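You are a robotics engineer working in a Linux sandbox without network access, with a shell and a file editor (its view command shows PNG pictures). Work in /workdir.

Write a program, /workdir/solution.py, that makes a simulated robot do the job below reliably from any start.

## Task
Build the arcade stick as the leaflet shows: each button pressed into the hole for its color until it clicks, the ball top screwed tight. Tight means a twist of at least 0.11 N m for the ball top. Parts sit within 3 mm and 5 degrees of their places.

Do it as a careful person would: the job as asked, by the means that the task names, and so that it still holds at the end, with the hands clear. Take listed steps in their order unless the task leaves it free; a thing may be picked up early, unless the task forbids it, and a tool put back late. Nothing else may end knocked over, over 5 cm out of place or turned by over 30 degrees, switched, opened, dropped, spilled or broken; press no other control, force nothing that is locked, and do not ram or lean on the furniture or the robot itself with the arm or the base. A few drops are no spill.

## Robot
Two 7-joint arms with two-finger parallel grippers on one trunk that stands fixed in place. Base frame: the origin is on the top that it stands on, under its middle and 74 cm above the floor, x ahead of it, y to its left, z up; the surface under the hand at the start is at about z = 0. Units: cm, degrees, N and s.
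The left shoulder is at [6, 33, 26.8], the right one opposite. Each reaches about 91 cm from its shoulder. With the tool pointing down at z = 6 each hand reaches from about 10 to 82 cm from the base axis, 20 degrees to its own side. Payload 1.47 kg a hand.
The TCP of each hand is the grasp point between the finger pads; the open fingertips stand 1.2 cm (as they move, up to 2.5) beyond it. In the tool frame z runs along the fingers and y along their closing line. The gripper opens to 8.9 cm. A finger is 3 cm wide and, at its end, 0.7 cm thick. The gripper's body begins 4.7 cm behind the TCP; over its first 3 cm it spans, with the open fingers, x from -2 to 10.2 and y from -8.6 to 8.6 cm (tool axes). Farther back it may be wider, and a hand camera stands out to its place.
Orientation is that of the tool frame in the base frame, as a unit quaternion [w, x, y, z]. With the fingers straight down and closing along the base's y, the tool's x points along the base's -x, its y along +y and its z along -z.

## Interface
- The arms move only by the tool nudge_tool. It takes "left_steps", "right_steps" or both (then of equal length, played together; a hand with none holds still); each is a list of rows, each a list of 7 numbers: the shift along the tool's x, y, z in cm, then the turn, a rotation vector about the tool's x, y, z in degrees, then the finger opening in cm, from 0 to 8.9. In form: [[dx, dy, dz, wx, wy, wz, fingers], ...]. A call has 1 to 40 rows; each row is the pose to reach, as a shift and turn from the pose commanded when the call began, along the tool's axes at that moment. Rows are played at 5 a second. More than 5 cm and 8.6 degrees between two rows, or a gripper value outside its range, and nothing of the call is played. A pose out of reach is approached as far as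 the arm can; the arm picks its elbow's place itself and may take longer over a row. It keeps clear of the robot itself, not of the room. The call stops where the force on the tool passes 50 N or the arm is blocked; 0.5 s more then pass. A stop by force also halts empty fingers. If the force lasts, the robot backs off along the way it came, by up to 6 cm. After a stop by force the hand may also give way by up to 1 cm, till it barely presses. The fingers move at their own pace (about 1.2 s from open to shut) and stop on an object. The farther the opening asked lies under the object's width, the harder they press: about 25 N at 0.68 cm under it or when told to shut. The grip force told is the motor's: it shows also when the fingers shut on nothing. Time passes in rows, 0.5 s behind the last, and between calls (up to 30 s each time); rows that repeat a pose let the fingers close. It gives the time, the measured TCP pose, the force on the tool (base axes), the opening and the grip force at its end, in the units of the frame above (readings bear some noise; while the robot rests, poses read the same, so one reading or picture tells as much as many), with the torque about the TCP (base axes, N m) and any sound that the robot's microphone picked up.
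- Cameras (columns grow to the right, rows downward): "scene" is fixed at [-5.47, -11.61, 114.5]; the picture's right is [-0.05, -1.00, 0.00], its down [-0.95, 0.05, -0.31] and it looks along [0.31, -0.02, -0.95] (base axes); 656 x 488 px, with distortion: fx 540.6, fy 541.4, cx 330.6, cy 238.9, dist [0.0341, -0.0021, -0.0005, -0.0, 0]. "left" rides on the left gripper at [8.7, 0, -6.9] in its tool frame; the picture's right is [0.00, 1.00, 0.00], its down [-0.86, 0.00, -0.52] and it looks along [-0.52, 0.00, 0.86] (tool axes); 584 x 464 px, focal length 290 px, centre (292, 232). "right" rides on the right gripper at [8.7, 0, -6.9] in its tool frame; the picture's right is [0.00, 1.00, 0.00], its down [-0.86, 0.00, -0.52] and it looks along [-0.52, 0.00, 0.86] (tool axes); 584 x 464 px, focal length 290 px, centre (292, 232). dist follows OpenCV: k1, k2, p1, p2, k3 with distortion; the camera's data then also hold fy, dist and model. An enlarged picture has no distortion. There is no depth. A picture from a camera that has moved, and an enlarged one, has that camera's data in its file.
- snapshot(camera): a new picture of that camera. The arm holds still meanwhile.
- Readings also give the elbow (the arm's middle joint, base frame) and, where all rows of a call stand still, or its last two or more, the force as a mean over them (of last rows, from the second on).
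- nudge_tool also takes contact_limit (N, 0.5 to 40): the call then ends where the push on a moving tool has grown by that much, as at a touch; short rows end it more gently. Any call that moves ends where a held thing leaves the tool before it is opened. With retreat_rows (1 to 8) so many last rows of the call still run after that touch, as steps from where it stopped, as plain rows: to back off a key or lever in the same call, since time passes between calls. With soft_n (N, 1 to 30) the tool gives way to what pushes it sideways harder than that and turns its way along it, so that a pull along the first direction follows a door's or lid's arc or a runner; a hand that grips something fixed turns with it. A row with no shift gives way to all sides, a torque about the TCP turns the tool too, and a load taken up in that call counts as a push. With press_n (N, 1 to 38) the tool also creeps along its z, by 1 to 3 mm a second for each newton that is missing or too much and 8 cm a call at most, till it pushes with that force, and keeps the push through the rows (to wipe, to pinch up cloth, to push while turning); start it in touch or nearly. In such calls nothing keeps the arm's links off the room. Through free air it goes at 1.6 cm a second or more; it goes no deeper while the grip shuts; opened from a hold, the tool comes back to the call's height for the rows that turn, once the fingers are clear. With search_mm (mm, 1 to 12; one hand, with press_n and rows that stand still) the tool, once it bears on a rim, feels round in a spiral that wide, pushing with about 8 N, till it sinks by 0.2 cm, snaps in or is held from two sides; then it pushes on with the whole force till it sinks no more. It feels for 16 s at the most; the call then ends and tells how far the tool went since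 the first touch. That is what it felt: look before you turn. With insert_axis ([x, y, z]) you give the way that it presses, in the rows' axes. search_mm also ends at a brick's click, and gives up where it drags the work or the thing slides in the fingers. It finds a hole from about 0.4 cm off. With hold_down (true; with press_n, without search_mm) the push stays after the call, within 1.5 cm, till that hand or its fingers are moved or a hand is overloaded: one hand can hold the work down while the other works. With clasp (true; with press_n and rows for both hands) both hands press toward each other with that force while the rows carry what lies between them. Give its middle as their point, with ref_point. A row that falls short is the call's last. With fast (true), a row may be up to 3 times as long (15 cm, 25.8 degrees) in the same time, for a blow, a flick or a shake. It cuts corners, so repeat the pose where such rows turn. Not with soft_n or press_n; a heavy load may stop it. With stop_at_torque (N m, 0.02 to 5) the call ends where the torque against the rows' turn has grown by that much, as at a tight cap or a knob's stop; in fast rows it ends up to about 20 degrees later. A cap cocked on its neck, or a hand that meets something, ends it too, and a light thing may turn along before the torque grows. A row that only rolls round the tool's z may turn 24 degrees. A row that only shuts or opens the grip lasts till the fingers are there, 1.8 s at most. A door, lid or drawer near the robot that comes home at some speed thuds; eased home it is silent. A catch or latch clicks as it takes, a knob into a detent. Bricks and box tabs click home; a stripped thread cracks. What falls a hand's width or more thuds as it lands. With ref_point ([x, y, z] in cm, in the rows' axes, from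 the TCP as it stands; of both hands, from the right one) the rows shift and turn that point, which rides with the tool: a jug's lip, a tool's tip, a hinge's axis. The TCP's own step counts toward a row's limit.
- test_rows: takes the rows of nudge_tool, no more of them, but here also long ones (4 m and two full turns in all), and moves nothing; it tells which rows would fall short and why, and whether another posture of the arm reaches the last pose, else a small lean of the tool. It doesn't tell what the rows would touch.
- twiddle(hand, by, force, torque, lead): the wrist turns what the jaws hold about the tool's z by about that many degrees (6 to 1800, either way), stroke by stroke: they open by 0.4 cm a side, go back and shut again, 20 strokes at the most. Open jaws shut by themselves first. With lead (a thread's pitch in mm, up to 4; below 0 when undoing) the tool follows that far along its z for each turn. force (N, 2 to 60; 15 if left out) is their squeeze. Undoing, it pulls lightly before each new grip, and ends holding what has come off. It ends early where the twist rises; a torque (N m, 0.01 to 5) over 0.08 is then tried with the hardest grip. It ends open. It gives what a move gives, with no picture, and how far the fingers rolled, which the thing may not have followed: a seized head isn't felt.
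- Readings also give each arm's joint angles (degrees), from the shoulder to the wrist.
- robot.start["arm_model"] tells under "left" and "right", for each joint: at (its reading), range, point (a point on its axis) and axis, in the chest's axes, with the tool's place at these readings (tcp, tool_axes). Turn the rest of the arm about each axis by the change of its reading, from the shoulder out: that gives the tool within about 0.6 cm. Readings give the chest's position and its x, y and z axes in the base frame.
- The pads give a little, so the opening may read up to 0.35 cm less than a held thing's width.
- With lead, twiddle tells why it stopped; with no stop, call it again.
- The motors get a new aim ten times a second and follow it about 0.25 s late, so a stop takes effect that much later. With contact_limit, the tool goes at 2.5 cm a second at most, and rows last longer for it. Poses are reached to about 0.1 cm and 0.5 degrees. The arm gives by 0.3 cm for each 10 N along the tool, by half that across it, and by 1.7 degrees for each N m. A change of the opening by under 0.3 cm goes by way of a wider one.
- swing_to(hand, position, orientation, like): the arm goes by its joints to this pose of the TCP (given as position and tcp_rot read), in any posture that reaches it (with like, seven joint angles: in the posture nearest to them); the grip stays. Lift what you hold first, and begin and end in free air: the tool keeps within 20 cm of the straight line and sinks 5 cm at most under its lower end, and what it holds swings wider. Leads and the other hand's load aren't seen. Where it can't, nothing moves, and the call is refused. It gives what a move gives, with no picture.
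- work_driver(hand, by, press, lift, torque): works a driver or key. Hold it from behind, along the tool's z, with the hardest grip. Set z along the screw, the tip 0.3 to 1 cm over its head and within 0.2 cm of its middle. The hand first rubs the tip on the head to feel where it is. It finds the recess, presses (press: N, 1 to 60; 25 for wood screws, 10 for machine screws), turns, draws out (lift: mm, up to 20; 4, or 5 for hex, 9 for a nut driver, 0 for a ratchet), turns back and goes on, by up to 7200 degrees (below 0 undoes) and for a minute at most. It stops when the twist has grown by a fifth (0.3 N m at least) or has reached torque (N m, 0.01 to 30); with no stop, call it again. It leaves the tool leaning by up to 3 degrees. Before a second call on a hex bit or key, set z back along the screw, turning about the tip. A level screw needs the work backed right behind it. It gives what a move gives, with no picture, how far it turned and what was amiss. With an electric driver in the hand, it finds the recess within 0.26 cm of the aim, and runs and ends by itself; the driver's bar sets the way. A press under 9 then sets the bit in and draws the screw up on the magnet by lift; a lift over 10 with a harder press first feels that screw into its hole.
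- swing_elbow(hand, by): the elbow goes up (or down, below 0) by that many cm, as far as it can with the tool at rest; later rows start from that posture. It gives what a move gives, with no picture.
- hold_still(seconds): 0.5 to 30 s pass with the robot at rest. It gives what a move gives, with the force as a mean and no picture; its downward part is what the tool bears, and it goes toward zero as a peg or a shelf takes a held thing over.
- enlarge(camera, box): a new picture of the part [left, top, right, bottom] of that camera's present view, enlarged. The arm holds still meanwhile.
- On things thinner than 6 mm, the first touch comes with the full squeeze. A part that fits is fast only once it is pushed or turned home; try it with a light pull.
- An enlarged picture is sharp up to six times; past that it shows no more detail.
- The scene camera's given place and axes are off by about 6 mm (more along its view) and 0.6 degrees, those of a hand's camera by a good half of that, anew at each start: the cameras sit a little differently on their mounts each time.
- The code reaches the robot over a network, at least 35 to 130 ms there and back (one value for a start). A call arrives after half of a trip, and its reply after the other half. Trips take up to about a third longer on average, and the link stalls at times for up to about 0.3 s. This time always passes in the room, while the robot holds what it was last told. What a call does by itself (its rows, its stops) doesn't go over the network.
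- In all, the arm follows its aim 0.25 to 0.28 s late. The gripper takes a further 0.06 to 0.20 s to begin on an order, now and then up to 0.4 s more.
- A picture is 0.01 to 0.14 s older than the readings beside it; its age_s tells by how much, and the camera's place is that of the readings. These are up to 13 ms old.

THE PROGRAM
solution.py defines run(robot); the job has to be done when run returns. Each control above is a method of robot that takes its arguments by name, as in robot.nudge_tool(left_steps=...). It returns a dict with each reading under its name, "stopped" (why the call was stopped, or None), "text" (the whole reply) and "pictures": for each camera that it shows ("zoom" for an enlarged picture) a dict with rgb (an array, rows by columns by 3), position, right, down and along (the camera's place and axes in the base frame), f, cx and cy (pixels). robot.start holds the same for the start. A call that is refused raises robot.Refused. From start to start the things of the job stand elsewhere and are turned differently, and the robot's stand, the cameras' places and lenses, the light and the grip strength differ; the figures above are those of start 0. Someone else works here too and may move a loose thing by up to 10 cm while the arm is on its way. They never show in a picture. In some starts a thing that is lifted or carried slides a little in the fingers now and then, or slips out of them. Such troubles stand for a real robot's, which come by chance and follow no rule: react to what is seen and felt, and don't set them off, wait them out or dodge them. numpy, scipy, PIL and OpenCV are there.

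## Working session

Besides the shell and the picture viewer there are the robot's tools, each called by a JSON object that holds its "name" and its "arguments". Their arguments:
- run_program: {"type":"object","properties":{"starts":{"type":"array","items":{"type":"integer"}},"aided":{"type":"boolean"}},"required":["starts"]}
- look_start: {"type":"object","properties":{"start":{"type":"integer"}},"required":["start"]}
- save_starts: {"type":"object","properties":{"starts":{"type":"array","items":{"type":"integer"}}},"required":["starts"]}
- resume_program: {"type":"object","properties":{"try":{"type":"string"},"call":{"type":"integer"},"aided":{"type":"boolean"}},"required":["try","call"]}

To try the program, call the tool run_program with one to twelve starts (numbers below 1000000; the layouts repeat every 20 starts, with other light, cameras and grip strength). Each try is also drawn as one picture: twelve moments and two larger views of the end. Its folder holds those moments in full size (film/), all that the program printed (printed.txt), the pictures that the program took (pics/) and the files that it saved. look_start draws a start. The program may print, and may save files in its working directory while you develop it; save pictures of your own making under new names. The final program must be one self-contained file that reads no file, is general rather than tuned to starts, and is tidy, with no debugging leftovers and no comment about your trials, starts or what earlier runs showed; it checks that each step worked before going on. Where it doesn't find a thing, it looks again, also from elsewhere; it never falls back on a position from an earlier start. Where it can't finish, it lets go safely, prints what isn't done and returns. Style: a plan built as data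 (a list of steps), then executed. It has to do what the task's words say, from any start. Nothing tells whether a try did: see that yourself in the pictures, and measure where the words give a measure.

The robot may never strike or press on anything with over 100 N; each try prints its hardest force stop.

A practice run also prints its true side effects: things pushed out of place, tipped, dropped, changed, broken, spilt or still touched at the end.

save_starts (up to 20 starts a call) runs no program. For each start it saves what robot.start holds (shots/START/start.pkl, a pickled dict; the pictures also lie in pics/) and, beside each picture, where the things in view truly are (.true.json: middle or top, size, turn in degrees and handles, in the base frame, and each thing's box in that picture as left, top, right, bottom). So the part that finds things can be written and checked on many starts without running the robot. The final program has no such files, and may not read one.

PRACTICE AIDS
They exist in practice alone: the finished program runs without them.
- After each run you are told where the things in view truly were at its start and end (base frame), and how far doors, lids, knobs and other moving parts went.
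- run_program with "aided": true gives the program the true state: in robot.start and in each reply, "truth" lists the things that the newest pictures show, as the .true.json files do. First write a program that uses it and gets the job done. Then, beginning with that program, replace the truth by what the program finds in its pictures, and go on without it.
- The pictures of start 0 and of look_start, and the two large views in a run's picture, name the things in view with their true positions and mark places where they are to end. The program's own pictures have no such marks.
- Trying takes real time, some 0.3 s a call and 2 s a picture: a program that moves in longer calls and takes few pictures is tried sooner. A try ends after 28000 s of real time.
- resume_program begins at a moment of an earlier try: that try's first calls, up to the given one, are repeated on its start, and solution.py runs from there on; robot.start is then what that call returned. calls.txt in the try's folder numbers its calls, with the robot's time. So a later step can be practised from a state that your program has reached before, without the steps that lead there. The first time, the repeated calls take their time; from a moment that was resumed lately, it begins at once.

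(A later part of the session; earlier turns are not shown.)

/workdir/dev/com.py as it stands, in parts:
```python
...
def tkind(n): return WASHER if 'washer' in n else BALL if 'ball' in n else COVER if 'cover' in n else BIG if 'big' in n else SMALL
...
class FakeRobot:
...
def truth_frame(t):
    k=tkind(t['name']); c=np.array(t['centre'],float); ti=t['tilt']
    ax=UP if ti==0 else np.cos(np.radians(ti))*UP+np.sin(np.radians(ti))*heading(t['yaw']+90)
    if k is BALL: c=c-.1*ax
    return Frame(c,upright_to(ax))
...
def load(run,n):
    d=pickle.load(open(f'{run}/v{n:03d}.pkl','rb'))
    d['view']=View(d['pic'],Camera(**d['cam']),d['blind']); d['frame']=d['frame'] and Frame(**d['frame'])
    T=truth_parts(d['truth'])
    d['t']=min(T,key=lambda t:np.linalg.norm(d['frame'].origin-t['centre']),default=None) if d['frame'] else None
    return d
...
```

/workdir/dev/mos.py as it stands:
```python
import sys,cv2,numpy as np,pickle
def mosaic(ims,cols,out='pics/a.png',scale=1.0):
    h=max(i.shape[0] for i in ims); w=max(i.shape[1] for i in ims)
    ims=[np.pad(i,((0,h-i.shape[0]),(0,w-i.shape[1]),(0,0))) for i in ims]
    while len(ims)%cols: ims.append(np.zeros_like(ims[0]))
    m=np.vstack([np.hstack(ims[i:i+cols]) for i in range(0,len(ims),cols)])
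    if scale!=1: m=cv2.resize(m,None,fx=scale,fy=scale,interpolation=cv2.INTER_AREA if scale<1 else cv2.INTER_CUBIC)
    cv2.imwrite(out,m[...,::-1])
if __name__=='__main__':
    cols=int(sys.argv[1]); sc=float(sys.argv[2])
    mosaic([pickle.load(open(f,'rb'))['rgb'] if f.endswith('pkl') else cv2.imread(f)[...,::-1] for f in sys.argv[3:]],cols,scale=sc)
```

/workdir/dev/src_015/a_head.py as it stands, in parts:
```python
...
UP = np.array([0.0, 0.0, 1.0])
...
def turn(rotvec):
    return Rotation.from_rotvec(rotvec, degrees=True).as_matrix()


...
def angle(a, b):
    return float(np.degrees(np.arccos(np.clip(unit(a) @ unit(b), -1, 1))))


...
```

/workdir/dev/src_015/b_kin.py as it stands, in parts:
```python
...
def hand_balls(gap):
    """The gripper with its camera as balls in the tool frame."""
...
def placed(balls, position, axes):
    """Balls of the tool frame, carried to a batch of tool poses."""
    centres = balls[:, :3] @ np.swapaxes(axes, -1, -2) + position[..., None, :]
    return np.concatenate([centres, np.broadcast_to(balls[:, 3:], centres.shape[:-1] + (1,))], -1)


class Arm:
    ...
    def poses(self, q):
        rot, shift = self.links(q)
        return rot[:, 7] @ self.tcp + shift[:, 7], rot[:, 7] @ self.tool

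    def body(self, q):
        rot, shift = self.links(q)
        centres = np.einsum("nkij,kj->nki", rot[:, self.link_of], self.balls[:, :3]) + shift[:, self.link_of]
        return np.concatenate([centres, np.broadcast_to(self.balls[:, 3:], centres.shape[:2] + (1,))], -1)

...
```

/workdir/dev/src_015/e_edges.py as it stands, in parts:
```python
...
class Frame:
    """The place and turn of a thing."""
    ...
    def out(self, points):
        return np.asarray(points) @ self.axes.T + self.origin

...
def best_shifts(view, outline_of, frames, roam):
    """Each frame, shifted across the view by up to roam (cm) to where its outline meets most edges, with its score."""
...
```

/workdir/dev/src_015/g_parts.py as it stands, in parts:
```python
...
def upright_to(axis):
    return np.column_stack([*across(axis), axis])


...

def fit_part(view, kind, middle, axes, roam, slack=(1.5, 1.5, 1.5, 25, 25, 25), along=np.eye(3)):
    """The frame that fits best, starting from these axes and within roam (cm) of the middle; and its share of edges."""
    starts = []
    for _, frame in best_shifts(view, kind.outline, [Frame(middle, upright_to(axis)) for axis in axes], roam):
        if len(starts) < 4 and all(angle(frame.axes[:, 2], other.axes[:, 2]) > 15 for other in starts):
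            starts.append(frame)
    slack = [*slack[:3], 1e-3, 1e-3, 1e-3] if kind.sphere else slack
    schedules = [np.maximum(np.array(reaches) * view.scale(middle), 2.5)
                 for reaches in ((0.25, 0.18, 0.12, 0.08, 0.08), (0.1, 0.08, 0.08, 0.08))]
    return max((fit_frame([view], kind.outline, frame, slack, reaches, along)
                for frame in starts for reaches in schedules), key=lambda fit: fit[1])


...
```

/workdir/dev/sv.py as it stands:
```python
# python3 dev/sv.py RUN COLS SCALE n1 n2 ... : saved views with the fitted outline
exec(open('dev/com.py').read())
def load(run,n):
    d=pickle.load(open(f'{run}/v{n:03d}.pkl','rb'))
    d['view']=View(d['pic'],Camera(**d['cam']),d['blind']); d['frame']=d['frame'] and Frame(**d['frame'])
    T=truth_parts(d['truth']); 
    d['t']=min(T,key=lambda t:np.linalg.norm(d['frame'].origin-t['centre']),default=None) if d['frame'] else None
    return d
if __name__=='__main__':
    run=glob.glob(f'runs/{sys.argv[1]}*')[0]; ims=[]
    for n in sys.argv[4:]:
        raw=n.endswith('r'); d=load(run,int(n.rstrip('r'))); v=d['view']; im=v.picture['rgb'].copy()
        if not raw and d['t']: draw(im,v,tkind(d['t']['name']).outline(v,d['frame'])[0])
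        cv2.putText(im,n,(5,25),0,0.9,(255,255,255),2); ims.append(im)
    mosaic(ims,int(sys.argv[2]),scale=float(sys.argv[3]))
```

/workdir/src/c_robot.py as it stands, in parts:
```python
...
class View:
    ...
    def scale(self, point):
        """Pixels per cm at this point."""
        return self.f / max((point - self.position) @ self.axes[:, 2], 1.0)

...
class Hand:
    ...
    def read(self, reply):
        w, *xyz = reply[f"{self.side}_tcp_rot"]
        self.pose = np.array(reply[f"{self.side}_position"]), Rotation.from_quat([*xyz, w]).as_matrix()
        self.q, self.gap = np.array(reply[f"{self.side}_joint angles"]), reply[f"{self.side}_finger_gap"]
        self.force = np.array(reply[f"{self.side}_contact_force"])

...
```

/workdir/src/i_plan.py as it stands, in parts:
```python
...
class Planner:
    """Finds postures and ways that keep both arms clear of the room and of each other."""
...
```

View /workdir/pics/a.png

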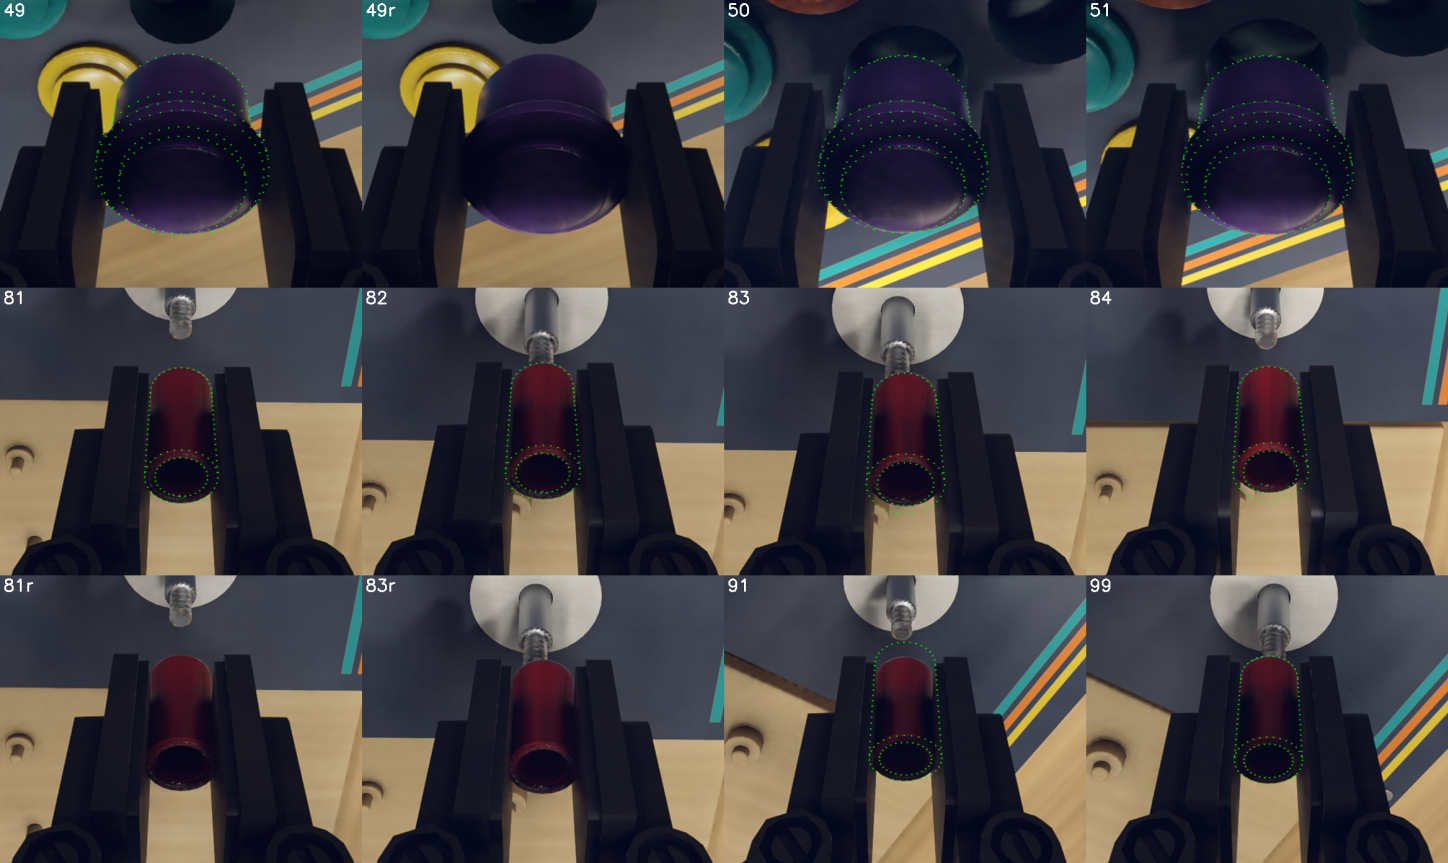

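```bash
cd /workdir && cat > dev/t12.py <<'E'
exec(open('dev/com.py').read())
rng=np.random.default_rng(0); out=[]
def tool_of(v):
    p=v.picture; return np.column_stack([p['right'],p['down'],p['along']]) @ np.array([[0,1,0],[-0.8564,0,-0.5162],[-0.5162,0,0.8564]])
for f in sorted(glob.glob('runs/01[56]_*/v*.pkl')):
    raw=pickle.load(open(f,'rb'))
    if raw['tag']!='load': continue
    d=load(f[:-9],int(f[-7:-4])); t=d['t']
    if t['tilt']>0: continue
    k=tkind(t['name']); v=d['view']; T=truth_frame(t); A=tool_of(v)
    prior=Frame(T.origin+rng.normal(0,0.07,3),T.axes)
    tight=fit_part(v,k,prior.origin,[UP],0.2,(0.1,0.1,0.1,1,1,1),A)
    axes=[turn(A[:,1]*p)@UP for p in ([0] if k.sphere else range(-60,61,4))]
    free=fit_part(v,k,prior.origin,axes,1.2,(1,0.3,1,2,10,2),A)
    foot=lambda F:(F.origin-k.foot*F.axes[:,2]*np.sign(F.axes[2,2])-T.origin+k.foot*UP)@A
    out.append((f[5:-4],t['name'],tight[1],free[1],*foot(tight[0]),*foot(free[0]),angle(tight[0].axes[:,2],UP),angle(free[0].axes[:,2],UP)))
pickle.dump(out,open('dev/t12.pkl','wb'))
a=np.array([o[2:] for o in out]); print(len(a)); print('mean',a.mean(0)); print('std',a.std(0)); print('max',np.abs(a).max(0)); print('min',a.min(0))
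print(np.percentile(a[:,1]-a[:,0],[1,10,50,90,99,100]))
for o in sorted(out,key=lambda o:o[2]-o[3])[:10]: print(o[:2],np.array(o[2:]))
E
time python dev/t12.py; grep -h ' load ' runs/01[56]*/log.txt | python -c "
import sys,re
for l in sys.stdin:
    v=[[float(x) for x in m.split()] for m in re.findall(r'\[([^\]]*)\]',l)]
    if max(map(abs,v[0]))>0.25 and max(map(abs,v[1]))<0.25: print(l.strip()[:150])
"
```

```text
447
mean [ 0.81  0.8   0.02 -0.   -0.01  0.02 -0.   -0.01  0.23  0.73]
std [0.06 0.07 0.07 0.08 0.04 0.08 0.08 0.05 0.15 1.49]
max [1.   1.   0.2  0.2  0.14 0.26 0.2  0.17 0.97 8.58]
min [ 0.62  0.52 -0.17 -0.19 -0.14 -0.18 -0.19 -0.17  0.    0.  ]
[-0.15 -0.02  0.    0.02  0.06  0.09]
('016_start71/v018', 'small green button') [0.68 0.77 0.01 0.12 0.01 0.   0.12 0.05 0.36 1.17]
('016_start78/v009', 'small red button') [ 0.7   0.79  0.05 -0.06 -0.07  0.03 -0.06  0.01  0.22  1.52]
('016_start75/v063', 'shaft cover') [ 0.71  0.79 -0.01 -0.07 -0.01 -0.03 -0.07 -0.    0.4   0.66]
('016_start71/v088', 'shaft cover') [ 0.64  0.71 -0.03 -0.04 -0.03 -0.15 -0.04  0.13  0.12  0.68]
('016_start79/v062', 'dust washer') [ 0.84  0.91  0.    0.04  0.05 -0.04  0.04  0.1   0.19  0.32]
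('015_start16/v063', 'shaft cover') [ 0.64  0.71 -0.07  0.   -0.   -0.03 -0.01 -0.08  0.54  1.91]
('016_start65/v012', 'small green button') [ 0.78  0.84  0.07 -0.08  0.05  0.09 -0.08  0.04  0.66  1.32]
('016_start73/v073', 'shaft cover') [ 0.73  0.79 -0.04 -0.01  0.03  0.07 -0.01 -0.17  0.29  5.41]
('016_start65/v068', 'shaft cover') [ 0.71  0.76 -0.05  0.02  0.   -0.06  0.03 -0.04  0.29  2.02]
('016_start65/v023', 'big teal button') [ 0.76  0.81  0.03 -0.02  0.08  0.05 -0.02  0.04  0.18  0.27]
845/627   load [-0.29 -0.07 -0.  ] 0.3 0.82 1.42 tilt 0 ERR [0.01 0.11 0.02] shaft cover T0 #72
929/682   load [-0.27 -0.09  0.04] 0.0 0.88 3.37 tilt 0 ERR [-0.01  0.12 -0.04] ball top T0 #82
247/176   load [-0.07  0.02  0.41] 11.1 0.83 2.68 tilt 1 ERR [-0.1   0.07  0.04] small white button T0 #16
424/325   load [ 0.06 -0.06  0.28] 0.1 0.79 3.26 tilt 1 ERR [-0.12 -0.02 -0.01] big yellow button T0 #38
894/685   load [-0.43  0.1   0.2 ] -21.5 0.79 1.41 tilt 21 ERR [0.06 0.07 0.02] shaft cover T21 #84
420/311   load [ 0.26 -0.05 -0.04] -0.1 0.89 3.28 tilt 0 ERR [-0.01  0.19  0.  ] big yellow button T0 #35
894/715   load [-0.61  0.04  0.72] -0.7 0.76 1.33 tilt 5 ERR [ 0.02 -0.07  0.06] shaft cover T6 #99
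961/774   load [ 0.04 -0.04 -0.52] 0.0 0.85 3.36 tilt 0 ERR [ 0.05 -0.    0.  ] ball top T3 #110
real	1m28.847s
user	2m7.071s
sys	0m2.332s
```

```bash
cd /workdir && python - <<'E'
p='src/g_parts.py'; s=open(p).read()
def sub(a,b):
    global s
    assert s.count(a)==1,(s.count(a),a); s=s.replace(a,b)
sub('''def fit_part(view, kind, middle, axes, roam, slack=(1.5, 1.5, 1.5, 25, 25, 25), along=np.eye(3)):
    """The frame that fits best, starting from these axes and within roam (cm) of the middle; and its share of edges."""
    starts = []
    for _, frame in best_shifts(view, kind.outline, [Frame(middle, upright_to(axis)) for axis in axes], roam):
''','''def fit_part(view, kind, middles, axes, roam, slack=(1.5, 1.5, 1.5, 25, 25, 25), along=np.eye(3)):
    """The frame that fits best, starting from these axes and within roam (cm) of the middles; and its share of edges."""
    guesses, starts = [Frame(middle, upright_to(axis)) for middle in np.atleast_2d(middles) for axis in axes], []
    for _, frame in best_shifts(view, kind.outline, guesses, roam):
''')
sub("np.array(reaches) * view.scale(middle), 2.5)","np.array(reaches) * view.scale(starts[0].origin), 2.5)")
open(p,'w').write(s)
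E
cat > dev/t12.py <<'E'
exec(open('dev/com.py').read())
rng=np.random.default_rng(0); out={}
def tool_of(v):
    p=v.picture; return np.column_stack([p['right'],p['down'],p['along']]) @ np.array([[0,1,0],[-0.8564,0,-0.5162],[-0.5162,0,0.8564]])
for f in sorted(glob.glob('runs/01[56]_*/v*.pkl'))[int(sys.argv[1])::4]:
    raw=pickle.load(open(f,'rb'))
    if raw['tag']!='load': continue
    d=load(f[:-9],int(f[-7:-4])); t=d['t']
    if t['tilt']>0: continue
    k=tkind(t['name']); v=d['view']; T=truth_frame(t); A=tool_of(v)
    for name,(dx,dz,rot) in dict(none=(0,0,0),z3=(0,.3,0),z7=(0,.7,0),x3=(.3,0,0),xm3=(-.3,0,0),r6=(0,0,6),r15=(0,0.2,-15)).items():
        ax=turn(A[:,1]*rot)@UP
        o=T.origin+k.grip*(UP-ax)+rng.normal(0,0.06,3)+dz*UP+dx*A[:,0]
        tight=fit_part(v,k,o+np.arange(-1.0,0.55,0.1)[:,None]*UP,[ax],0.1,(0.1,0.1,0.1,1,1.5,1),A)
        axes=[turn(A[:,1]*p)@ax for p in ([0] if k.sphere else range(-60,61,4))]
        free=fit_part(v,k,o,axes,1.2,(1,0.3,1,2,10,2),A)
        foot=lambda F:(F.origin-k.foot*(UP if k.sphere else F.axes[:,2]*np.sign(F.axes[2,2]))-T.origin+k.foot*UP)@A
        out.setdefault(name,[]).append((tight[1],free[1],*foot(tight[0])[::2],*foot(free[0])[::2],(not k.sphere)*angle(tight[0].axes[:,2],UP),(not k.sphere)*angle(free[0].axes[:,2],UP)))
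pickle.dump(out,open(f'dev/t12_{sys.argv[1]}.pkl','wb'))
E
(OMP_NUM_THREADS=1 python dev/t12.py 0 & OMP_NUM_THREADS=1 python dev/t12.py 1; wait); python - <<'E'
import pickle,numpy as np
np.set_printoptions(precision=2,suppress=True,linewidth=200)
o=[pickle.load(open(f'/workdir/dev/t12_{i}.pkl','rb')) for i in (0,1)]
for k in o[0]:
    a=np.array(o[0][k]+o[1][k]); print(k,len(a),'gain pct',np.percentile(a[:,1]-a[:,0],[5,25,50,75,95,100]))
    for th in (9,0.1,0.06,0.03,-9):
        f=a[:,1]-a[:,0]>th; x=np.where(f,a[:,4],a[:,2]); t=np.where(f,a[:,7],a[:,6])
        print('   th',th,'free %.2f'%f.mean(),'|x|',np.percentile(abs(x),[50,90,100]),'tilt',np.percentile(t,[50,90,100]))
E
```

```text
none 261 gain pct [-0.03 -0.    0.    0.01  0.03  0.36]
   th 9 free 0.00 |x| [0.05 0.11 0.22] tilt [0.24 0.46 1.16]
   th 0.1 free 0.00 |x| [0.05 0.11 0.22] tilt [0.24 0.46 1.16]
   th 0.06 free 0.02 |x| [0.05 0.11 0.22] tilt [0.24 0.45 1.91]
   th 0.03 free 0.05 |x| [0.05 0.12 0.22] tilt [0.24 0.46 1.91]
   th -9 free 1.00 |x| [0.06 0.13 0.19] tilt [0.27 0.62 6.86]
z3 261 gain pct [-0.15 -0.02  0.    0.01  0.03  0.09]
   th 9 free 0.00 |x| [0.05 0.11 0.17] tilt [0.23 0.49 1.13]
   th 0.1 free 0.00 |x| [0.05 0.11 0.17] tilt [0.23 0.49 1.13]
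   th 0.06 free 0.02 |x| [0.05 0.11 0.17] tilt [0.23 0.49 1.84]
   th 0.03 free 0.07 |x| [0.05 0.11 0.17] tilt [0.24 0.47 2.29]
   th -9 free 1.00 |x| [0.06 0.14 1.  ] tilt [ 0.31  5.21 15.13]
z7 261 gain pct [-0.33 -0.16 -0.05  0.    0.03  0.17]
   th 9 free 0.00 |x| [0.05 0.11 0.17] tilt [0.25 0.47 1.29]
   th 0.1 free 0.01 |x| [0.05 0.11 0.17] tilt [0.25 0.46 2.21]
   th 0.06 free 0.01 |x| [0.05 0.11 0.17] tilt [0.25 0.46 2.21]
   th 0.03 free 0.05 |x| [0.05 0.11 0.19] tilt [0.25 0.46 2.21]
   th -9 free 1.00 |x| [0.07 0.48 1.08] tilt [ 0.67  6.12 44.58]
x3 261 gain pct [-0.04 -0.01  0.01  0.04  0.21  0.42]
   th 9 free 0.00 |x| [0.09 0.18 0.47] tilt [0.28 0.67 1.88]
   th 0.1 free 0.11 |x| [0.08 0.15 0.22] tilt [0.26 0.63 1.97]
   th 0.06 free 0.18 |x| [0.08 0.15 0.22] tilt [0.25 0.6  1.97]
   th 0.03 free 0.30 |x| [0.07 0.15 0.22] tilt [0.25 0.55 1.97]
   th -9 free 1.00 |x| [0.06 0.13 0.19] tilt [0.26 0.59 6.86]
xm3 261 gain pct [-0.03  0.01  0.04  0.1   0.22  0.51]
   th 9 free 0.00 |x| [0.08 0.2  0.39] tilt [0.35 1.37 2.51]
   th 0.1 free 0.24 |x| [0.07 0.16 0.35] tilt [0.29 0.94 4.79]
   th 0.06 free 0.38 |x| [0.07 0.16 0.35] tilt [0.28 0.75 6.86]
   th 0.03 free 0.52 |x| [0.07 0.14 0.29] tilt [0.28 0.68 6.86]
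   th -9 free 1.00 |x| [0.06 0.14 1.35] tilt [ 0.29  1.79 44.37]
r6 261 gain pct [0.   0.08 0.13 0.18 0.25 0.4 ]
   th 9 free 0.00 |x| [0.12 0.22 0.37] tilt [5.71 6.62 7.71]
   th 0.1 free 0.64 |x| [0.07 0.16 0.31] tilt [0.34 6.2  7.62]
   th 0.06 free 0.78 |x| [0.07 0.14 0.26] tilt [0.3  5.71 7.62]
   th 0.03 free 0.84 |x| [0.07 0.13 0.29] tilt [0.29 4.68 8.3 ]
   th -9 free 1.00 |x| [0.06 0.13 0.29] tilt [0.28 1.67 8.3 ]
r15 261 gain pct [0.   0.26 0.31 0.37 0.46 0.53]
   th 9 free 0.00 |x| [0.42 0.63 0.74] tilt [14.08 15.06 16.14]
   th 0.1 free 0.94 |x| [0.06 0.14 1.35] tilt [ 0.3   5.28 43.83]
   th 0.06 free 0.94 |x| [0.06 0.14 1.35] tilt [ 0.3   5.28 43.83]
   th 0.03 free 0.95 |x| [0.06 0.14 1.35] tilt [ 0.3   5.28 43.83]
   th -9 free 1.00 |x| [0.06 0.14 1.35] tilt [ 0.3   5.28 43.83]
```

```bash
cd /workdir && grep -h ' lead ' runs/01[56]*/log.txt | awk '{n++; if ($4<$3-0.25) {print}} END{print n}' | cut -c1-70; awk -F/ '$1>=825 && $1<=975' runs/016_start73/log.txt | grep -v -E ' case |grip' | cut -c1-190; echo; awk -F/ '$1>=740 && $1<=1075' runs/016_start72/log.txt | grep -v -E ' case |grip|again|load|refused' | cut -c1-170
```

```text
722/529   lead 0.7 0.31 True [ 0.04 -0.01 -0.31] [ 73.1  36.1   0.5  8
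773/568   lead 2.8 1.38 True [ 0.01  0.02 -1.38] [ 58.4   5.5   5.5 13
157/100   lead 0.9 0.2 True [ 0.04 -0.01 -0.2 ] [ 27.6  -7.4   1.7 152
709/531   lead 2.8 1.28 True [ 0.11 -0.02 -1.28] [ 50.4   2.7   4.3 13
694/538   lead 3.0 2.15 True [ 0.04  0.03 -2.15] [ 11.7 -36.7  -2.6 17
703/543   lead 3.0 2.63 True [ 0.03 -0.04 -2.63] [ 12.  -35.4  -3.  17
955/666   lead 2.8 1.28 True [-0.01 -0.03 -1.28] [ 45.6 -11.2  -0.6 15
109/67   lead 0.9 0.41 True [ 0.01 -0.   -0.41] [ 56.2  36.6   2.6  88
108/70   lead 0.9 0.28 True [ 0.01  0.03 -0.28] [ 49.7  21.7   3.3 112
847/647   lead 2.8 1.36 True [ 0.04  0.04 -1.36] [ 43.9  -1.1   8.5 14
685/497   lead 2.8 1.37 True [-0.02  0.01 -1.37] [ 43.8 -11.3   1.2 15
549/415   lead 0.9 0.36 True [ 0.05  0.01 -0.36] [ 38.2 -18.1   2.4 16
729/560   lead 2.8 1.29 True [ 0.06 -0.   -1.29] [  49.7   -1.2    2.6
736/565   lead 2.8 1.33 True [ 0.07  0.03 -1.33] [  49.4   -1.1    2.9
743/570   lead 2.8 1.3 True [ 0.01  0.07 -1.3 ] [  49.2   -1.2    3.1 
786/603   lead 3.0 1.3 True [ 0.05  0.03 -1.3 ] [ 53.6   6.4   3.5 128
793/608   lead 3.0 1.35 True [-0.02  0.02 -1.35] [ 53.6   6.8   4.  12
800/613   lead 3.0 1.35 True [ 0.02  0.01 -1.35] [ 52.9   6.3   4.2 12
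363/248   lead 0.9 0.24 True [ 0.1  -0.02 -0.24] [ 33.4   0.4   3.2 14
618/453   lead 0.9 0.3 True [ 0.05  0.08 -0.3 ] [ 63.2  24.2   1.9 108
816/612   lead 2.8 1.32 True [-0.04  0.02 -1.32] [ 11.7 -34.7  -1.5 17
864/651   lead 3.0 1.08 True [ 0.08  0.01 -1.08] [ 10.4 -37.4  -2.6 16
966/779   lead 0.4 0.09 True [ 0.05  0.07 -0.09] [ 11.3 -37.9  -1.4 16
748/576   lead 2.8 1.24 True [ 0.08 -0.06 -1.24] [ 45.2 -11.5   0.1 15
754/581   lead 2.8 1.32 True [ 0.01  0.02 -1.32] [ 45.  -11.6   0.3 15
840/642   lead 3.0 1.26 True [-0.02  0.05 -1.26] [ 44.6 -14.6   0.2 15
248
827/632     refused swing_to it found no way there; nothing moved 
828/634     refused swing_to it found no way there; nothing moved 
830/636     refused swing_to it found no way there; nothing moved 
831/638     refused swing_to it found no way there; nothing moved 
840/644   again [ 0.04 -0.01 -0.02] 1.0 tilt 42 ERR [ 0.01  0.   -0.17] ball top T0 #77
844/646   pick left 21.5 lean 52 [0.   0.08 0.02] [-21.6   6.    7.  160.5  28.6  65.8 164.3] 
860/655   load [-0.1  -0.03 -0.12] 90.0 0.89 3.45 tilt 12 ERR [-0.04  0.03 -0.12] ball top T32 #78
863/657   down [ 46.8 -36.    0. ] 12 lean 78 [ 0.02 -0.01  1.26] [0.6 0.3 1.7] left [  72.3   70.7   -0.5   60.7 -102.7   57.3  131.7] 
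865/658   down [ 46.8 -36.    0. ] 12 lean 78 [ 0.03 -0.06  1.21] [-0.4  0.3  1.9] left [  72.2   70.6   -0.5   60.7 -102.6   56.9  131.6] 
866/659   ! something is in the way of putting it down 
869/664   load [ 0.11  0.05 -0.  ] 90.0 0.85 3.45 tilt 12 ERR [-0.07 -0.03 -0.06] ball top T32 #79
872/666   down [ 46.8 -43.2   0. ] 12 lean 78 [ 0.02 -0.05  1.39] [-0.2 -0.3  0.6] left [  69.3   81.2   -0.9   41.4 -110.    40.9  126.5] 
874/667   down [ 46.8 -43.2   0. ] 12 lean 78 [ 0.01 -0.05  1.31] [-0.3 -0.2  2.7] left [  69.1   81.3   -0.6   41.2 -109.6   40.5  125.8] 
875/668   ! something is in the way of putting it down 
886/675   load [-0.07 -0.01  0.09] 90.0 0.94 3.45 tilt 12 ERR [-0.07 -0.03 -0.18] ball top T32 #80
890/677   down [46.8 19.2  0. ] 12 lean 78 [ 0.05 -0.04  0.42] [-0.4  0.3  0.2] left [ -14.6   45.1    1.8  110.7   58.8   89.  -158. ] 
892/678   down [46.8 19.2  0. ] 12 lean 78 [ 0.03 -0.05  0.37] [-0.4 -0.6  3. ] left [ -14.6   44.9    1.8  110.9   58.8   88.7 -158.1] 
901/686   examine red [47.37 19.53  1.62] ball top red 0.94 tilt 0 ERR [-0.02 -0.08 -0.09] ball top T56 #81
908/691   bore 48 -2 1.0 [-0.96  0.2  -0.18] 0.05 tilt 48 ERR [-0.04 -0.08 -0.07] ball top T56 #82
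911/695   bore 74 89 0.99 [-0.93 -0.26 -0.27] 0.11 tilt 74 ERR [-0.06 -0.06 -0.08] ball top T56 #83
922/701   bore 74 -180 1.0 [0.63 0.55 0.55] 0.67 tilt 74 ERR [ 0.03  0.03 -0.05] ball top T56 #84
932/708   again [-0.04 -0.01  0.01] 1.0 tilt 57 ERR [-0.06 -0.09 -0.08] ball top T56 #85
936/710   pick left 5.8 lean -7 [-0.01  0.05 -0.04] [ 14.4  16.5   1.3 132.1   9.1  35.5  49.7] 
947/718   load [ 0.04  0.03 -0.04] 50.0 0.93 3.44 tilt 6 ERR [-0.03  0.01 -0.04] ball top T6 #86
952/720   down [ 46.8 -36.    0. ] 6 lean 44 [ 0.03 -0.02  0.1 ] [0.2 0.1 1.2] left [59.1 61.5  0.9 77.5  3.4 -2.7 -4.4] 
964/727   examine red [ 46.86 -35.67   1.52] ball top red 1.0 tilt 0 ERR [-0.01  0.18 -0.13] ball top T0 #87
969/731   bore 48 1 1.0 [-0.98 -0.04 -0.21] 0.05 tilt 48 ERR [-0.05  0.17 -0.2 ] ball top T0 #88
975/736   bore 74 90 0.97 [-0.92 -0.29 -0.24] 0.09 tilt 74 ERR [-0.04  0.1  -0.16] ball top T0 #89

742/540   pick left 10.8 lean -29 [0.   0.01 0.01] [ 20.2 -17.9   0.8 173.7  15.1  51.8  12.5] 
758/550   down [ 32.4 -21.6   0.9] 45 lean 15 [ 0.02 -0.03 -0.16] [-0.7 -1.5  1.4] left [ 62.4  30.5   1.9 113.9  -6.3  20.1   9.7] 
766/557   examine red [ 33.09 -22.19   2.25] shaft cover red 0.68 tilt 59 ERR [ 0.16  0.29 -0.64] shaft cover T90 #65
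766/557   ! no pose for it is in reach 
782/562   examine red [ 32.83 -22.22   1.85] shaft cover red 0.96 tilt 88 ERR [ 0.19 -0.01 -0.03] shaft cover T90 #66
795/570   pick right 11.3 lean -32 [0.02 0.03 0.  ] [  8.3   2.1  -4.8 152.6  38.7  48.6  30.2] 
810/580   down [ 32.4 -21.6   0.9] 45 lean 15 [-0.03  0.04 -0.28] [ 0.4 -0.1 -0.8] right [ 16.6 -19.6   6.9 178.5 -25.    8.1  47.6] 
819/587   examine red [ 33.11 -22.08   2.23] shaft cover red 0.78 tilt 91 ERR [ 0.19 -0.03 -0.03] shaft cover T90 #69
828/595   pick right 10.4 lean -29 [-0.07  0.04 -0.04] [ 15.9  10.   -0.4 139.9  11.1  58.3  11.4] 
842/604   down [ 32.4 -21.6   0.9] 45 lean 15 [-0.01 -0.01 -0.13] [-0.2  0.3  0.2] right [ 13.6 -18.4   9.1 178.3 -27.    6.2  49.1] 
850/611   examine red [ 33.25 -21.83   2.26] shaft cover red 0.84 tilt 90 ERR [ 0.12 -0.08 -0.04] shaft cover T90 #72
861/619   pick right 10.5 lean -30 [0.01 0.01 0.05] [ 15.9  11.9   1.1 137.3   8.9  60.5   9.3] 
875/628   down [ 32.4 -21.6   0.9] 45 lean 15 [ 0.03  0.06 -0.24] [ 0.1 -0.4  0.4] right [ 16.7 -20.1   6.9 178.5 -25.2   8.4  47.9] 
883/635   examine red [ 33.3  -21.89   2.25] shaft cover red 0.82 tilt 90 ERR [ 0.17 -0.1  -0.04] shaft cover T90 #75
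893/643   pick right 10.5 lean -30 [-0.01 -0.03  0.02] [ 16.   11.7   0.4 137.6   9.6  60.   10.1] 
907/652   down [ 32.4 -21.6   0.9] 45 lean 15 [ 0.02  0.04 -0.24] [-0.4 -0.1  0.6] right [ 16.2 -19.5   7.4 178.3 -25.4   8.4  48. ] 
915/659   examine red [ 33.06 -21.94   2.24] shaft cover red 0.85 tilt 88 ERR [ 0.14 -0.09  0.02] shaft cover T90 #78
926/667   pick right 10.1 lean -28 [ 0.06 -0.02  0.05] [ 16.1   9.6  -0.3 140.2  10.8  56.9  12. ] 
945/680   down [ 46.8 -19.2   0. ] 12 lean 48 [ 0.03  0.01 -0.28] [ 0.2  0.6 -0.5] right [ 22.9  31.1   0.4 165.7   6.9 -64.6   2.5] 
955/688   examine red [ 46.83 -19.19   1.12] shaft cover red 0.98 tilt 1 ERR [ 0.11 -0.04  0.11] shaft cover T180 #81
965/696   pick right 0.8 lean 0 [ 0.04 -0.03 -0.05] [ 18.9  12.3  -0.1 138.6   0.3  29.1 -71.5] 
986/709   lead 3.0 2.94 False [ 0.   -0.02 -2.94] [ 57.7  12.9   2.2 123.9  -1.4  43.8 120.9] 
994/716   seat [0.01 0.01 0.05] 0.85 tilt 1 ERR [ 0.11 -0.04  0.03] shaft cover T180 #85
994/716 ball top screwed tight 
1003/721   examine red [16.79 33.26  1.4 ] ball top red 1.0 tilt 0 ERR [-0.01  0.03 -0.18] ball top T0 #86
1008/725   bore 75 0 1.0 [-0.82  0.48  0.31] 0.04 tilt 75 ERR [ 0.    0.02 -0.17] ball top T0 #87
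1012/729   bore 75 90 0.99 [-0.57 -0.74 -0.36] 0.05 tilt 75 ERR [-0.02  0.09 -0.15] ball top T0 #88
1016/733   bore 75 120 0.97 [ 0.52 -0.22  0.82] 0.04 tilt 75 ERR [-0.05  0.08 -0.14] ball top T0 #89
1024/738   bore 75 -90 0.99 [0.38 0.7  0.6 ] 0.04 tilt 75 ERR [-0.04  0.01 -0.16] ball top T0 #90
1029/743   bore 36 -15 1.0 [ 0.03 -0.64 -0.77] 0.07 tilt 36 ERR [-0.01  0.04 -0.17] ball top T0 #91
1046/751   pick left 7.6 lean -30 [0.04 0.09 0.04] [  6.4 -17.1   0.3 173.4  -5.   53.6  -4.2] 
1062/761   down [ 32.4 -21.6   0.9] 0 lean -30 [ 0.04 -0.01  0.06] [-0.3  0.1  1.1] left [ 68.5  33.3   0.8 109.3 -55.   30.2 -78.8] 
1070/768   examine red [ 32.5  -21.58   2.39] ball top red 1.0 tilt 0 ERR [ 0.05  0.01 -0.15] ball top T0 #94
```

```bash
cd /workdir && awk -F/ '$1>=780 && $1<=826' runs/016_start73/log.txt | grep -v -E ' case |grip' | cut -c1-190; cat > dev/t13.py <<'E'
exec(open('dev/com.py').read())
P=Planner(FakeRobot(13)); h=P.hands[0]
for q in ([72.3,70.7,-0.5,60.7,-102.7,57.3,131.7],[69.3,81.2,-0.9,41.4,-110,40.9,126.5],[-14.6,45.1,1.8,110.7,58.8,89,-158]):
    q=np.array([q]); p,a=h.arm.poses(q); B=h.arm.body(q)[0]; H=placed(hand_balls(3.4),p,a)[0]
    print(p[0],a[0][:,2],a[0][:,1],'links',[(k,round((B[h.arm.link_of==k][:,2]-B[h.arm.link_of==k][:,3]).min(),1)) for k in (4,5,6)],'hand',(H[:,2]-H[:,3]).min().round(2),hand_balls(3.4)[(H[:,2]-H[:,3]).argmin()], p[0]-15*a[0][:,2],p[0]-25*a[0][:,2])
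E
python dev/t13.py; python dev/sv.py 016_start73 3 0.7 73r 74r 75r 76r 77r 78r; ls runs/016_start73/film
```

```text
780/601   load [0.07 0.05 0.01] -9.1 0.79 1.42 tilt 1 ERR [-0.05 -0.03 -0.07] shaft cover T0 #71
786/603   lead 3.0 1.3 True [ 0.05  0.03 -1.3 ] [ 53.6   6.4   3.5 128.1  -6.1  53.6 -29. ] 
787/606   load [-0.07 -0.01  0.12] -9.8 0.81 1.42 tilt 1 ERR [-0.05  0.09 -0.1 ] shaft cover T1 #72
793/608   lead 3.0 1.35 True [-0.02  0.02 -1.35] [ 53.6   6.8   4.  127.4  -6.8  54.5 -28.1] 
794/611   load [ 0.06  0.01 -0.04] -9.0 0.8 1.42 tilt 1 ERR [ 0.01  0.01 -0.01] shaft cover T0 #73
800/613   lead 3.0 1.35 True [ 0.02  0.01 -1.35] [ 52.9   6.3   4.2 128.2  -6.   53.5 -29.1] 
807/620   seat [ 0.02 -0.02 -0.04] 0.91 tilt 1 ERR [-0.01 -0.08 -0.03] shaft cover T0 #74
807/620 ball top screwed tight 
811/624   examine red [18.98 25.56  1.45] ball top red 1.0 tilt 0 ERR [-0.03  0.01 -0.15] ball top T0 #75
816/628   bore 74 -1 0.85 [-0.66 -0.11  0.74] 0.2 tilt 74 ERR [ 0.01 -0.02 -0.12] ball top T0 #76
[ 45.38 -35.68   4.53] [ 0.94 -0.25 -0.21] [-0.26 -0.97  0.  ] links [(4, np.float64(23.0)), (5, np.float64(16.1)), (6, np.float64(4.4))] hand 2.58 [-1.15 -2.05  2.09  0.38] [ 31.21 -31.93   7.7 ] [ 21.76 -29.43   9.82]
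[ 45.55 -42.5    4.59] [ 0.85 -0.49 -0.21] [-0.5  -0.87  0.  ] links [(4, np.float64(20.2)), (5, np.float64(15.9)), (6, np.float64(4.4))] hand 2.65 [-1.15 -2.05  2.09  0.38] [ 32.84 -35.18   7.73] [ 24.36 -30.31   9.82]
[47.22 20.65  3.64] [-0.25 -0.94 -0.21] [-0.97  0.26  0.  ] links [(4, np.float64(28.6)), (5, np.float64(10.0)), (6, np.float64(3.5))] hand 1.69 [-1.15 -2.05  2.09  0.38] [51.03 34.81  6.78] [53.58 44.25  8.88]
00_0s.png
01_45s.png
02_92s.png
03_130s.png
04_183s.png
05_256s.png
06_396s.png
07_549s.png
08_678s.png
09_794s.png
10_984s.png
11_1208s.png
```

View /workdir/pics/a.png

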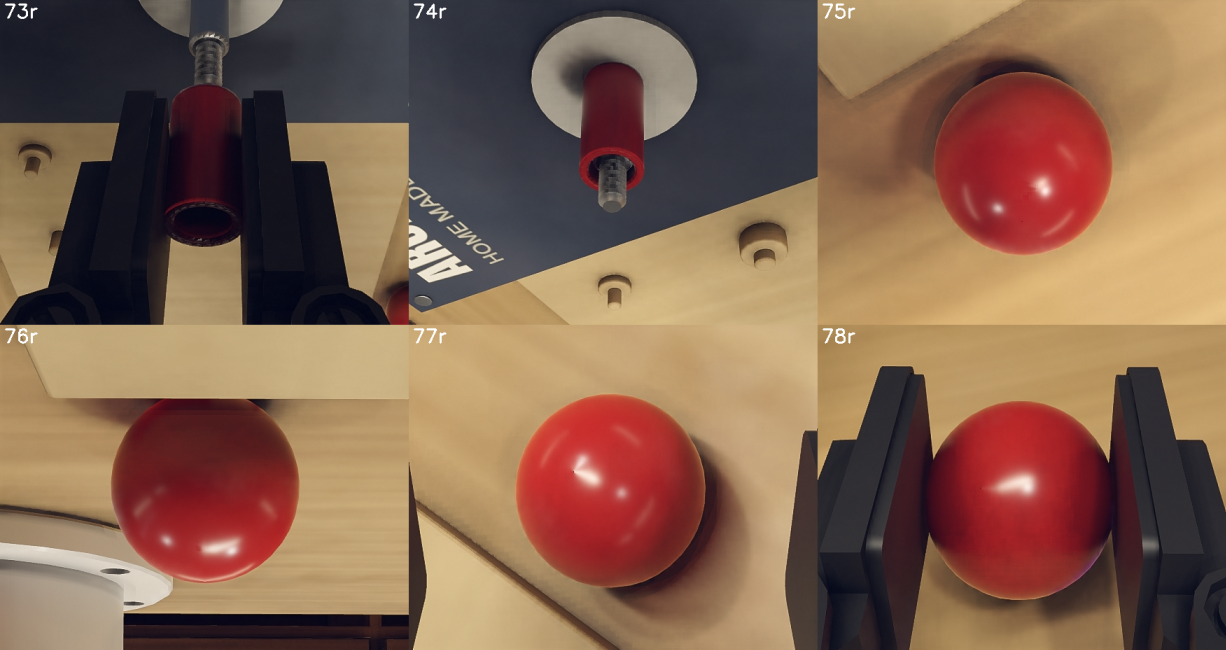

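```bash
cd /workdir && cat dev/t4.py | head -40; cat dev/exp_look.py | head -30; python - <<'E'
import pickle,numpy as np
s=pickle.load(open('shots/0/start.pkl','rb')); print(s['arm_model']['right']['range'])
E
grep -h -E 'pick ' runs/01[56]*/log.txt | awk '$4>5' | cut -c1-130 | head -60
```

```text
exec(open('dev/com.py').read())
L=pickle.load(open('dev/layouts.pkl','rb'))
P=Planner(FakeRobot())
for h in P.hands: h.q=P.rest[h]
for n in map(int,sys.argv[1:]):
    T=L[n]; c=[t for t in T if 'case' in t['name']][0]['centre']; R=P.room
    R.case=Frame(np.r_[c[:2],0],np.eye(3)); R.leaflet=Frame(np.array([c[0]+17.5,c[1],0]),np.eye(3)); R.boards=[Frame(R.case.out([0,s,0]),np.eye(3)) for s in(28,-28)]; R.bare+=9
    R.parts=[Part(tcolour(t['name']),truth_frame(t),3,tkind(t['name'])) for t in truth_parts(T)]
    for p in R.parts:
        t0=time.time(); o=next(P.choices(grasp_options(p),{h:0 for h in P.hands},p),None); t1=time.time()
        if o is None: print(n,p.kind.name,p.frame.origin,'NONE',round(t1-t0,1)); continue
        w=P.way(o.hand,o.q)
        if o.cost>3 or w is None or len(w)>2:
            q,_=o.hand.arm.solve(o.position[None],o.axes[None],o.q[None])
            print(n,p.kind.name,p.frame.origin,round(angle(p.frame.axes[:,2],UP)),o.hand.side,'c%.1f'%o.cost,'lean',round(lean_to_stand(o.axes,UP)),'stand',round(lean_to_stand(o.axes,p.frame.axes[:,2])),'x%.1f'%((p.frame.out(UP*p.kind.grip)-o.position)@o.axes[:,0]),'own%.1f'%P.clearances(o.hand,q,padded_hand(o.gap),o.hand.other.shape())[1][0],o.q.round(),w and len(w),'%.1f %.1f'%(t1-t0,time.time()-t1))


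def _run(robot):
    job = Job(robot)
    job.get_ready()
    both = {h: 0 for h in job.hands}
    for part in sorted([p for p in job.room.parts if p.trust >= 1], key=lambda p: (p.frame.origin[1] > 0, bearing(p.frame.origin - [6, 33 * np.sign(p.frame.origin[1]), 0]))):
        near = {h: 2 * ((h.side == 'left') != (part.frame.origin[1] > 0)) for h in job.hands}
        wishes = [{}] + ([dict(slant=60, side=s) for s in (0, 120, -120)] if part.colour == 'red' and part.width > 3.1 else [])
        for w in wishes:
            try:
                hand = job.take(job.sights(part.frame.origin, near, **w)).hand
            except Trouble as e:
                note('!', e); continue
            view = hand.look()
            close = hand.look_closer(view, part.frame.origin, 3.2)
            note("spot", part.colour, part.width, part.trust, job.room.floor(part.frame.origin), frame=part.frame, view=close)
    pickle.dump(dict(case=job.room.case.__dict__, leaflet=job.room.leaflet.__dict__, boards=[b.__dict__ for b in job.room.boards]), open('room.pkl', 'wb'))
[[-175.0, 175.0], [-116.0, 118.0], [-175.0, 175.0], [-3.0, 181.0], [-175.0, 175.0], [-95.0, 178.0], [-175.0, 175.0]]
100/57   pick right 19.2 lean 7 [-0.06 -0.08 -0.01] [ 51.3  28.1   0.4 111.1 -12.7  54.6  85.5] 
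619/467   pick right 7.5 lean -30 [-0.03  0.05  0.03] [-64.  -19.5  -2.4 174.  -13.7  54.8 -10. ] 
707/525   pick right 8.5 lean 0 [-0.04  0.03  0.01] [-53.4  -4.6  -0.8 160.4   0.1  24.1  65.8] 
748/549   pick left 6.4 lean 10 [-0.01  0.02  0.04] [ 67.1  71.7   4.5  36.6  -0.5  62.4 -21.5] 
297/206   pick right 6.8 lean -30 [-0.05  0.02  0.07] [-62.7 -18.6  -0.3 173.1 -11.2  54.7  -9.2] 
369/263   pick right 6.7 lean -23 [-0.01  0.09  0.04] [-47.6  10.7  -6.9 139.8  16.1  51.3  17. ] 
673/489   pick left 8.0 lean -30 [-0.09 -0.04  0.02] [ 82.9  28.5   9.3 121.5  71.    3.3  94.7] 
807/593   pick left 10.4 lean -31 [ 0.    0.02 -0.01] [ 22.6  24.7   2.5 119.8  12.6  64.5  16.1] 
849/620   pick right 14.8 lean 0 [-0.09  0.05 -0.02] [-13.9 -12.7   1.2 169.2  -0.2  23.3  62. ] 
962/702   pick left 6.7 lean -10 [-0.06  0.05 -0.  ] [ 75.4  -1.8   0.  158.5  24.6  25.4  67.8] 
483/356   pick right 7.1 lean -30 [-0.04  0.11  0.02] [ 12.3 -20.    0.7 174.2   8.2  55.4   6.4] 
560/413   pick right 7.2 lean -30 [ 0.03  0.01 -0.07] [-54.5 -18.9   1.4 173.5  -4.3  55.1  -4.9] 
627/469   pick right 6.0 lean -10 [-0.11  0.17 -0.06] [ 70.3 -32.4 -22.2 177.6 -22.7  44.6  -4.7] 
652/484   pick left 5.4 lean 10 [-0.04  0.04 -0.03] [ 77.8  23.8   0.9 123.8  -9.1  23.1  26.6] 
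154/89   pick left 6.8 lean -30 [-0.01  0.01 -0.01] [-36.6 -20.3  -1.4 174.5   3.8  55.8   4.2] 
592/456   pick right 5.7 lean 0 [ 0.05 -0.02 -0.02] [ 68.8   6.1   7.5 147.   -2.   27.2  48.1] 
750/576   pick left 6.7 lean -25 [ 0.04 -0.05  0.05] [-21.4  17.8   7.8 136.7  74.1   7.2  84.8] 
111/64   pick left 26.6 lean -27 [-0.01  0.01  0.06] [  1.4 -19.5   0.2 174.7   0.1  51.6   0.1] 
155/93   pick right 8.0 lean -23 [-0.    0.02 -0.  ] [  6.2  -0.6   1.9 153.5  19.4  47.4  22.7] 
411/259   pick left 10.7 lean -33 [0.02 0.03 0.03] [ -1.9  25.8   1.2 118.7  30.5  59.1  34.1] 
823/563   pick right 7.2 lean -30 [0.03 0.04 0.07] [-45.6 -19.5  -0.8 173.7   7.9  55.2   7.2] 
203/133   pick right 8.3 lean -30 [0.01 0.07 0.01] [ 73.6  34.9   3.4 107.1  49.8  31.5  79.2] 
509/360   pick left 7.4 lean -20 [-0.01 -0.04  0.05] [ 82.4  27.8   3.2 121.2  23.6  13.5 138. ] 
624/453   pick right 7.2 lean -23 [-0.04  0.02 -0.04] [-38.   -7.9   0.8 163.9  26.1  43.3  26. ] 
452/295   pick right 29.4 lean -40 [ 0.06 -0.01 -0.05] [-35.7  29.2  -1.4 117.  -42.5  59.9 -36.2] 
486/321   pick right 10.1 lean -23 [-0.02 -0.04  0.05] [-12.8  12.5   1.4 142.3 -85.5  12.9 -34.7] 
184/123   pick right 5.3 lean -10 [ 0.05 -0.06  0.02] [ 78.1 -14.    2.8 171.5  28.2  18.7  99.4] 
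547/414   pick right 5.2 lean -20 [ 0.06 -0.03  0.01] [-31.2 -25.6  -0.7 176.5  -8.1  48.7 -10.4] 
225/161   pick right 6.9 lean -30 [ 0.02  0.04 -0.05] [ 79.2  30.    4.3 116.8  62.   17.8  84.9] 
467/350   pick right 6.5 lean -30 [ 0.04 -0.03  0.03] [-60.4 -21.9  -2.  175.7  -2.1  56.3  -0.3] 
561/420   pick left 10.7 lean -30 [ 0.07 -0.05  0.03] [ 77.6  30.8  12.7 122.7  58.3  -5.8 117.5] 
760/577   pick right 5.2 lean -20 [-0.    0.01 -0.06] [-27.5 -25.4  -0.5 176.4  -6.4  48.8  -7.7] 
198/122   pick left 5.8 lean -20 [-0.07 -0.   -0.05] [ 58.2 -26.9   1.7 177.4  -5.8  49.1 -10.8] 
742/540   pick left 10.8 lean -29 [0.   0.01 0.01] [ 20.2 -17.9   0.8 173.7  15.1  51.8  12.5] 
795/570   pick right 11.3 lean -32 [0.02 0.03 0.  ] [  8.3   2.1  -4.8 152.6  38.7  48.6  30.2] 
828/595   pick right 10.4 lean -29 [-0.07  0.04 -0.04] [ 15.9  10.   -0.4 139.9  11.1  58.3  11.4] 
861/619   pick right 10.5 lean -30 [0.01 0.01 0.05] [ 15.9  11.9   1.1 137.3   8.9  60.5   9.3] 
893/643   pick right 10.5 lean -30 [-0.01 -0.03  0.02] [ 16.   11.7   0.4 137.6   9.6  60.   10.1] 
926/667   pick right 10.1 lean -28 [ 0.06 -0.02  0.05] [ 16.1   9.6  -0.3 140.2  10.8  56.9  12. ] 
1046/751   pick left 7.6 lean -30 [0.04 0.09 0.04] [  6.4 -17.1   0.3 173.4  -5.   53.6  -4.2] 
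382/280   pick right 6.9 lean -30 [-0.04 -0.03  0.04] [-49.5 -19.3  -1.6 173.5   4.7  55.4   5.3] 
581/440   pick right 7.4 lean -23 [-0.01  0.05 -0.02] [-50.9  -0.8  -3.1 155.5  19.5  45.8  21.2] 
844/646   pick left 21.5 lean 52 [0.   0.08 0.02] [-21.6   6.    7.  160.5  28.6  65.8 164.3] 
936/710   pick left 5.8 lean -7 [-0.01  0.05 -0.04] [ 14.4  16.5   1.3 132.1   9.1  35.5  49.7] 
441/323   pick left 8.0 lean -20 [0.07 0.05 0.04] [ 84.2  27.    2.6 122.6  24.6  12.4 138.1] 
564/413   pick right 7.3 lean -30 [-0.01  0.05 -0.09] [-47.8 -19.7  -0.4 174.3   7.1  55.    5.9] 
315/226   pick right 7.3 lean -23 [ 0.06  0.02 -0.05] [-46.8  22.6  -2.5 122.   19.8  54.6  27.4] 
526/388   pick right 7.0 lean -30 [-0.    0.08  0.04] [-46.1 -19.5  -1.4 173.9 -11.2  55.   -8.4] 
183/110   pick left 8.1 lean -30 [0.05 0.07 0.  ] [-16.5 -21.4  -0.8 174.5  -1.6  57.   -0.7] 
261/170   pick left 9.3 lean -12 [-0.11  0.05 -0.2 ] [-14.6  18.1  -0.7 129.   -3.9  45.1 -12. ] 
724/540   pick right 9.5 lean -20 [-0.03 -0.1  -0.03] [ 75.3  14.4   2.8 133.6  13.   49.7  23. ] 
107/59   pick right 14.2 lean -22 [-0.02  0.04 -0.02] [ 77.6  28.4   2.5 118.9 -90.6  18.2  -8.5] 
216/150   pick right 6.2 lean -20 [-0.03 -0.1  -0.  ] [66.8 58.2 11.  63.  12.4 60.6 81.3] 
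541/408   pick right 5.2 lean -20 [-0.08 -0.04 -0.04] [ 35.3 -27.3   0.4 177.6  -3.6  49.6  -6.4] 
```

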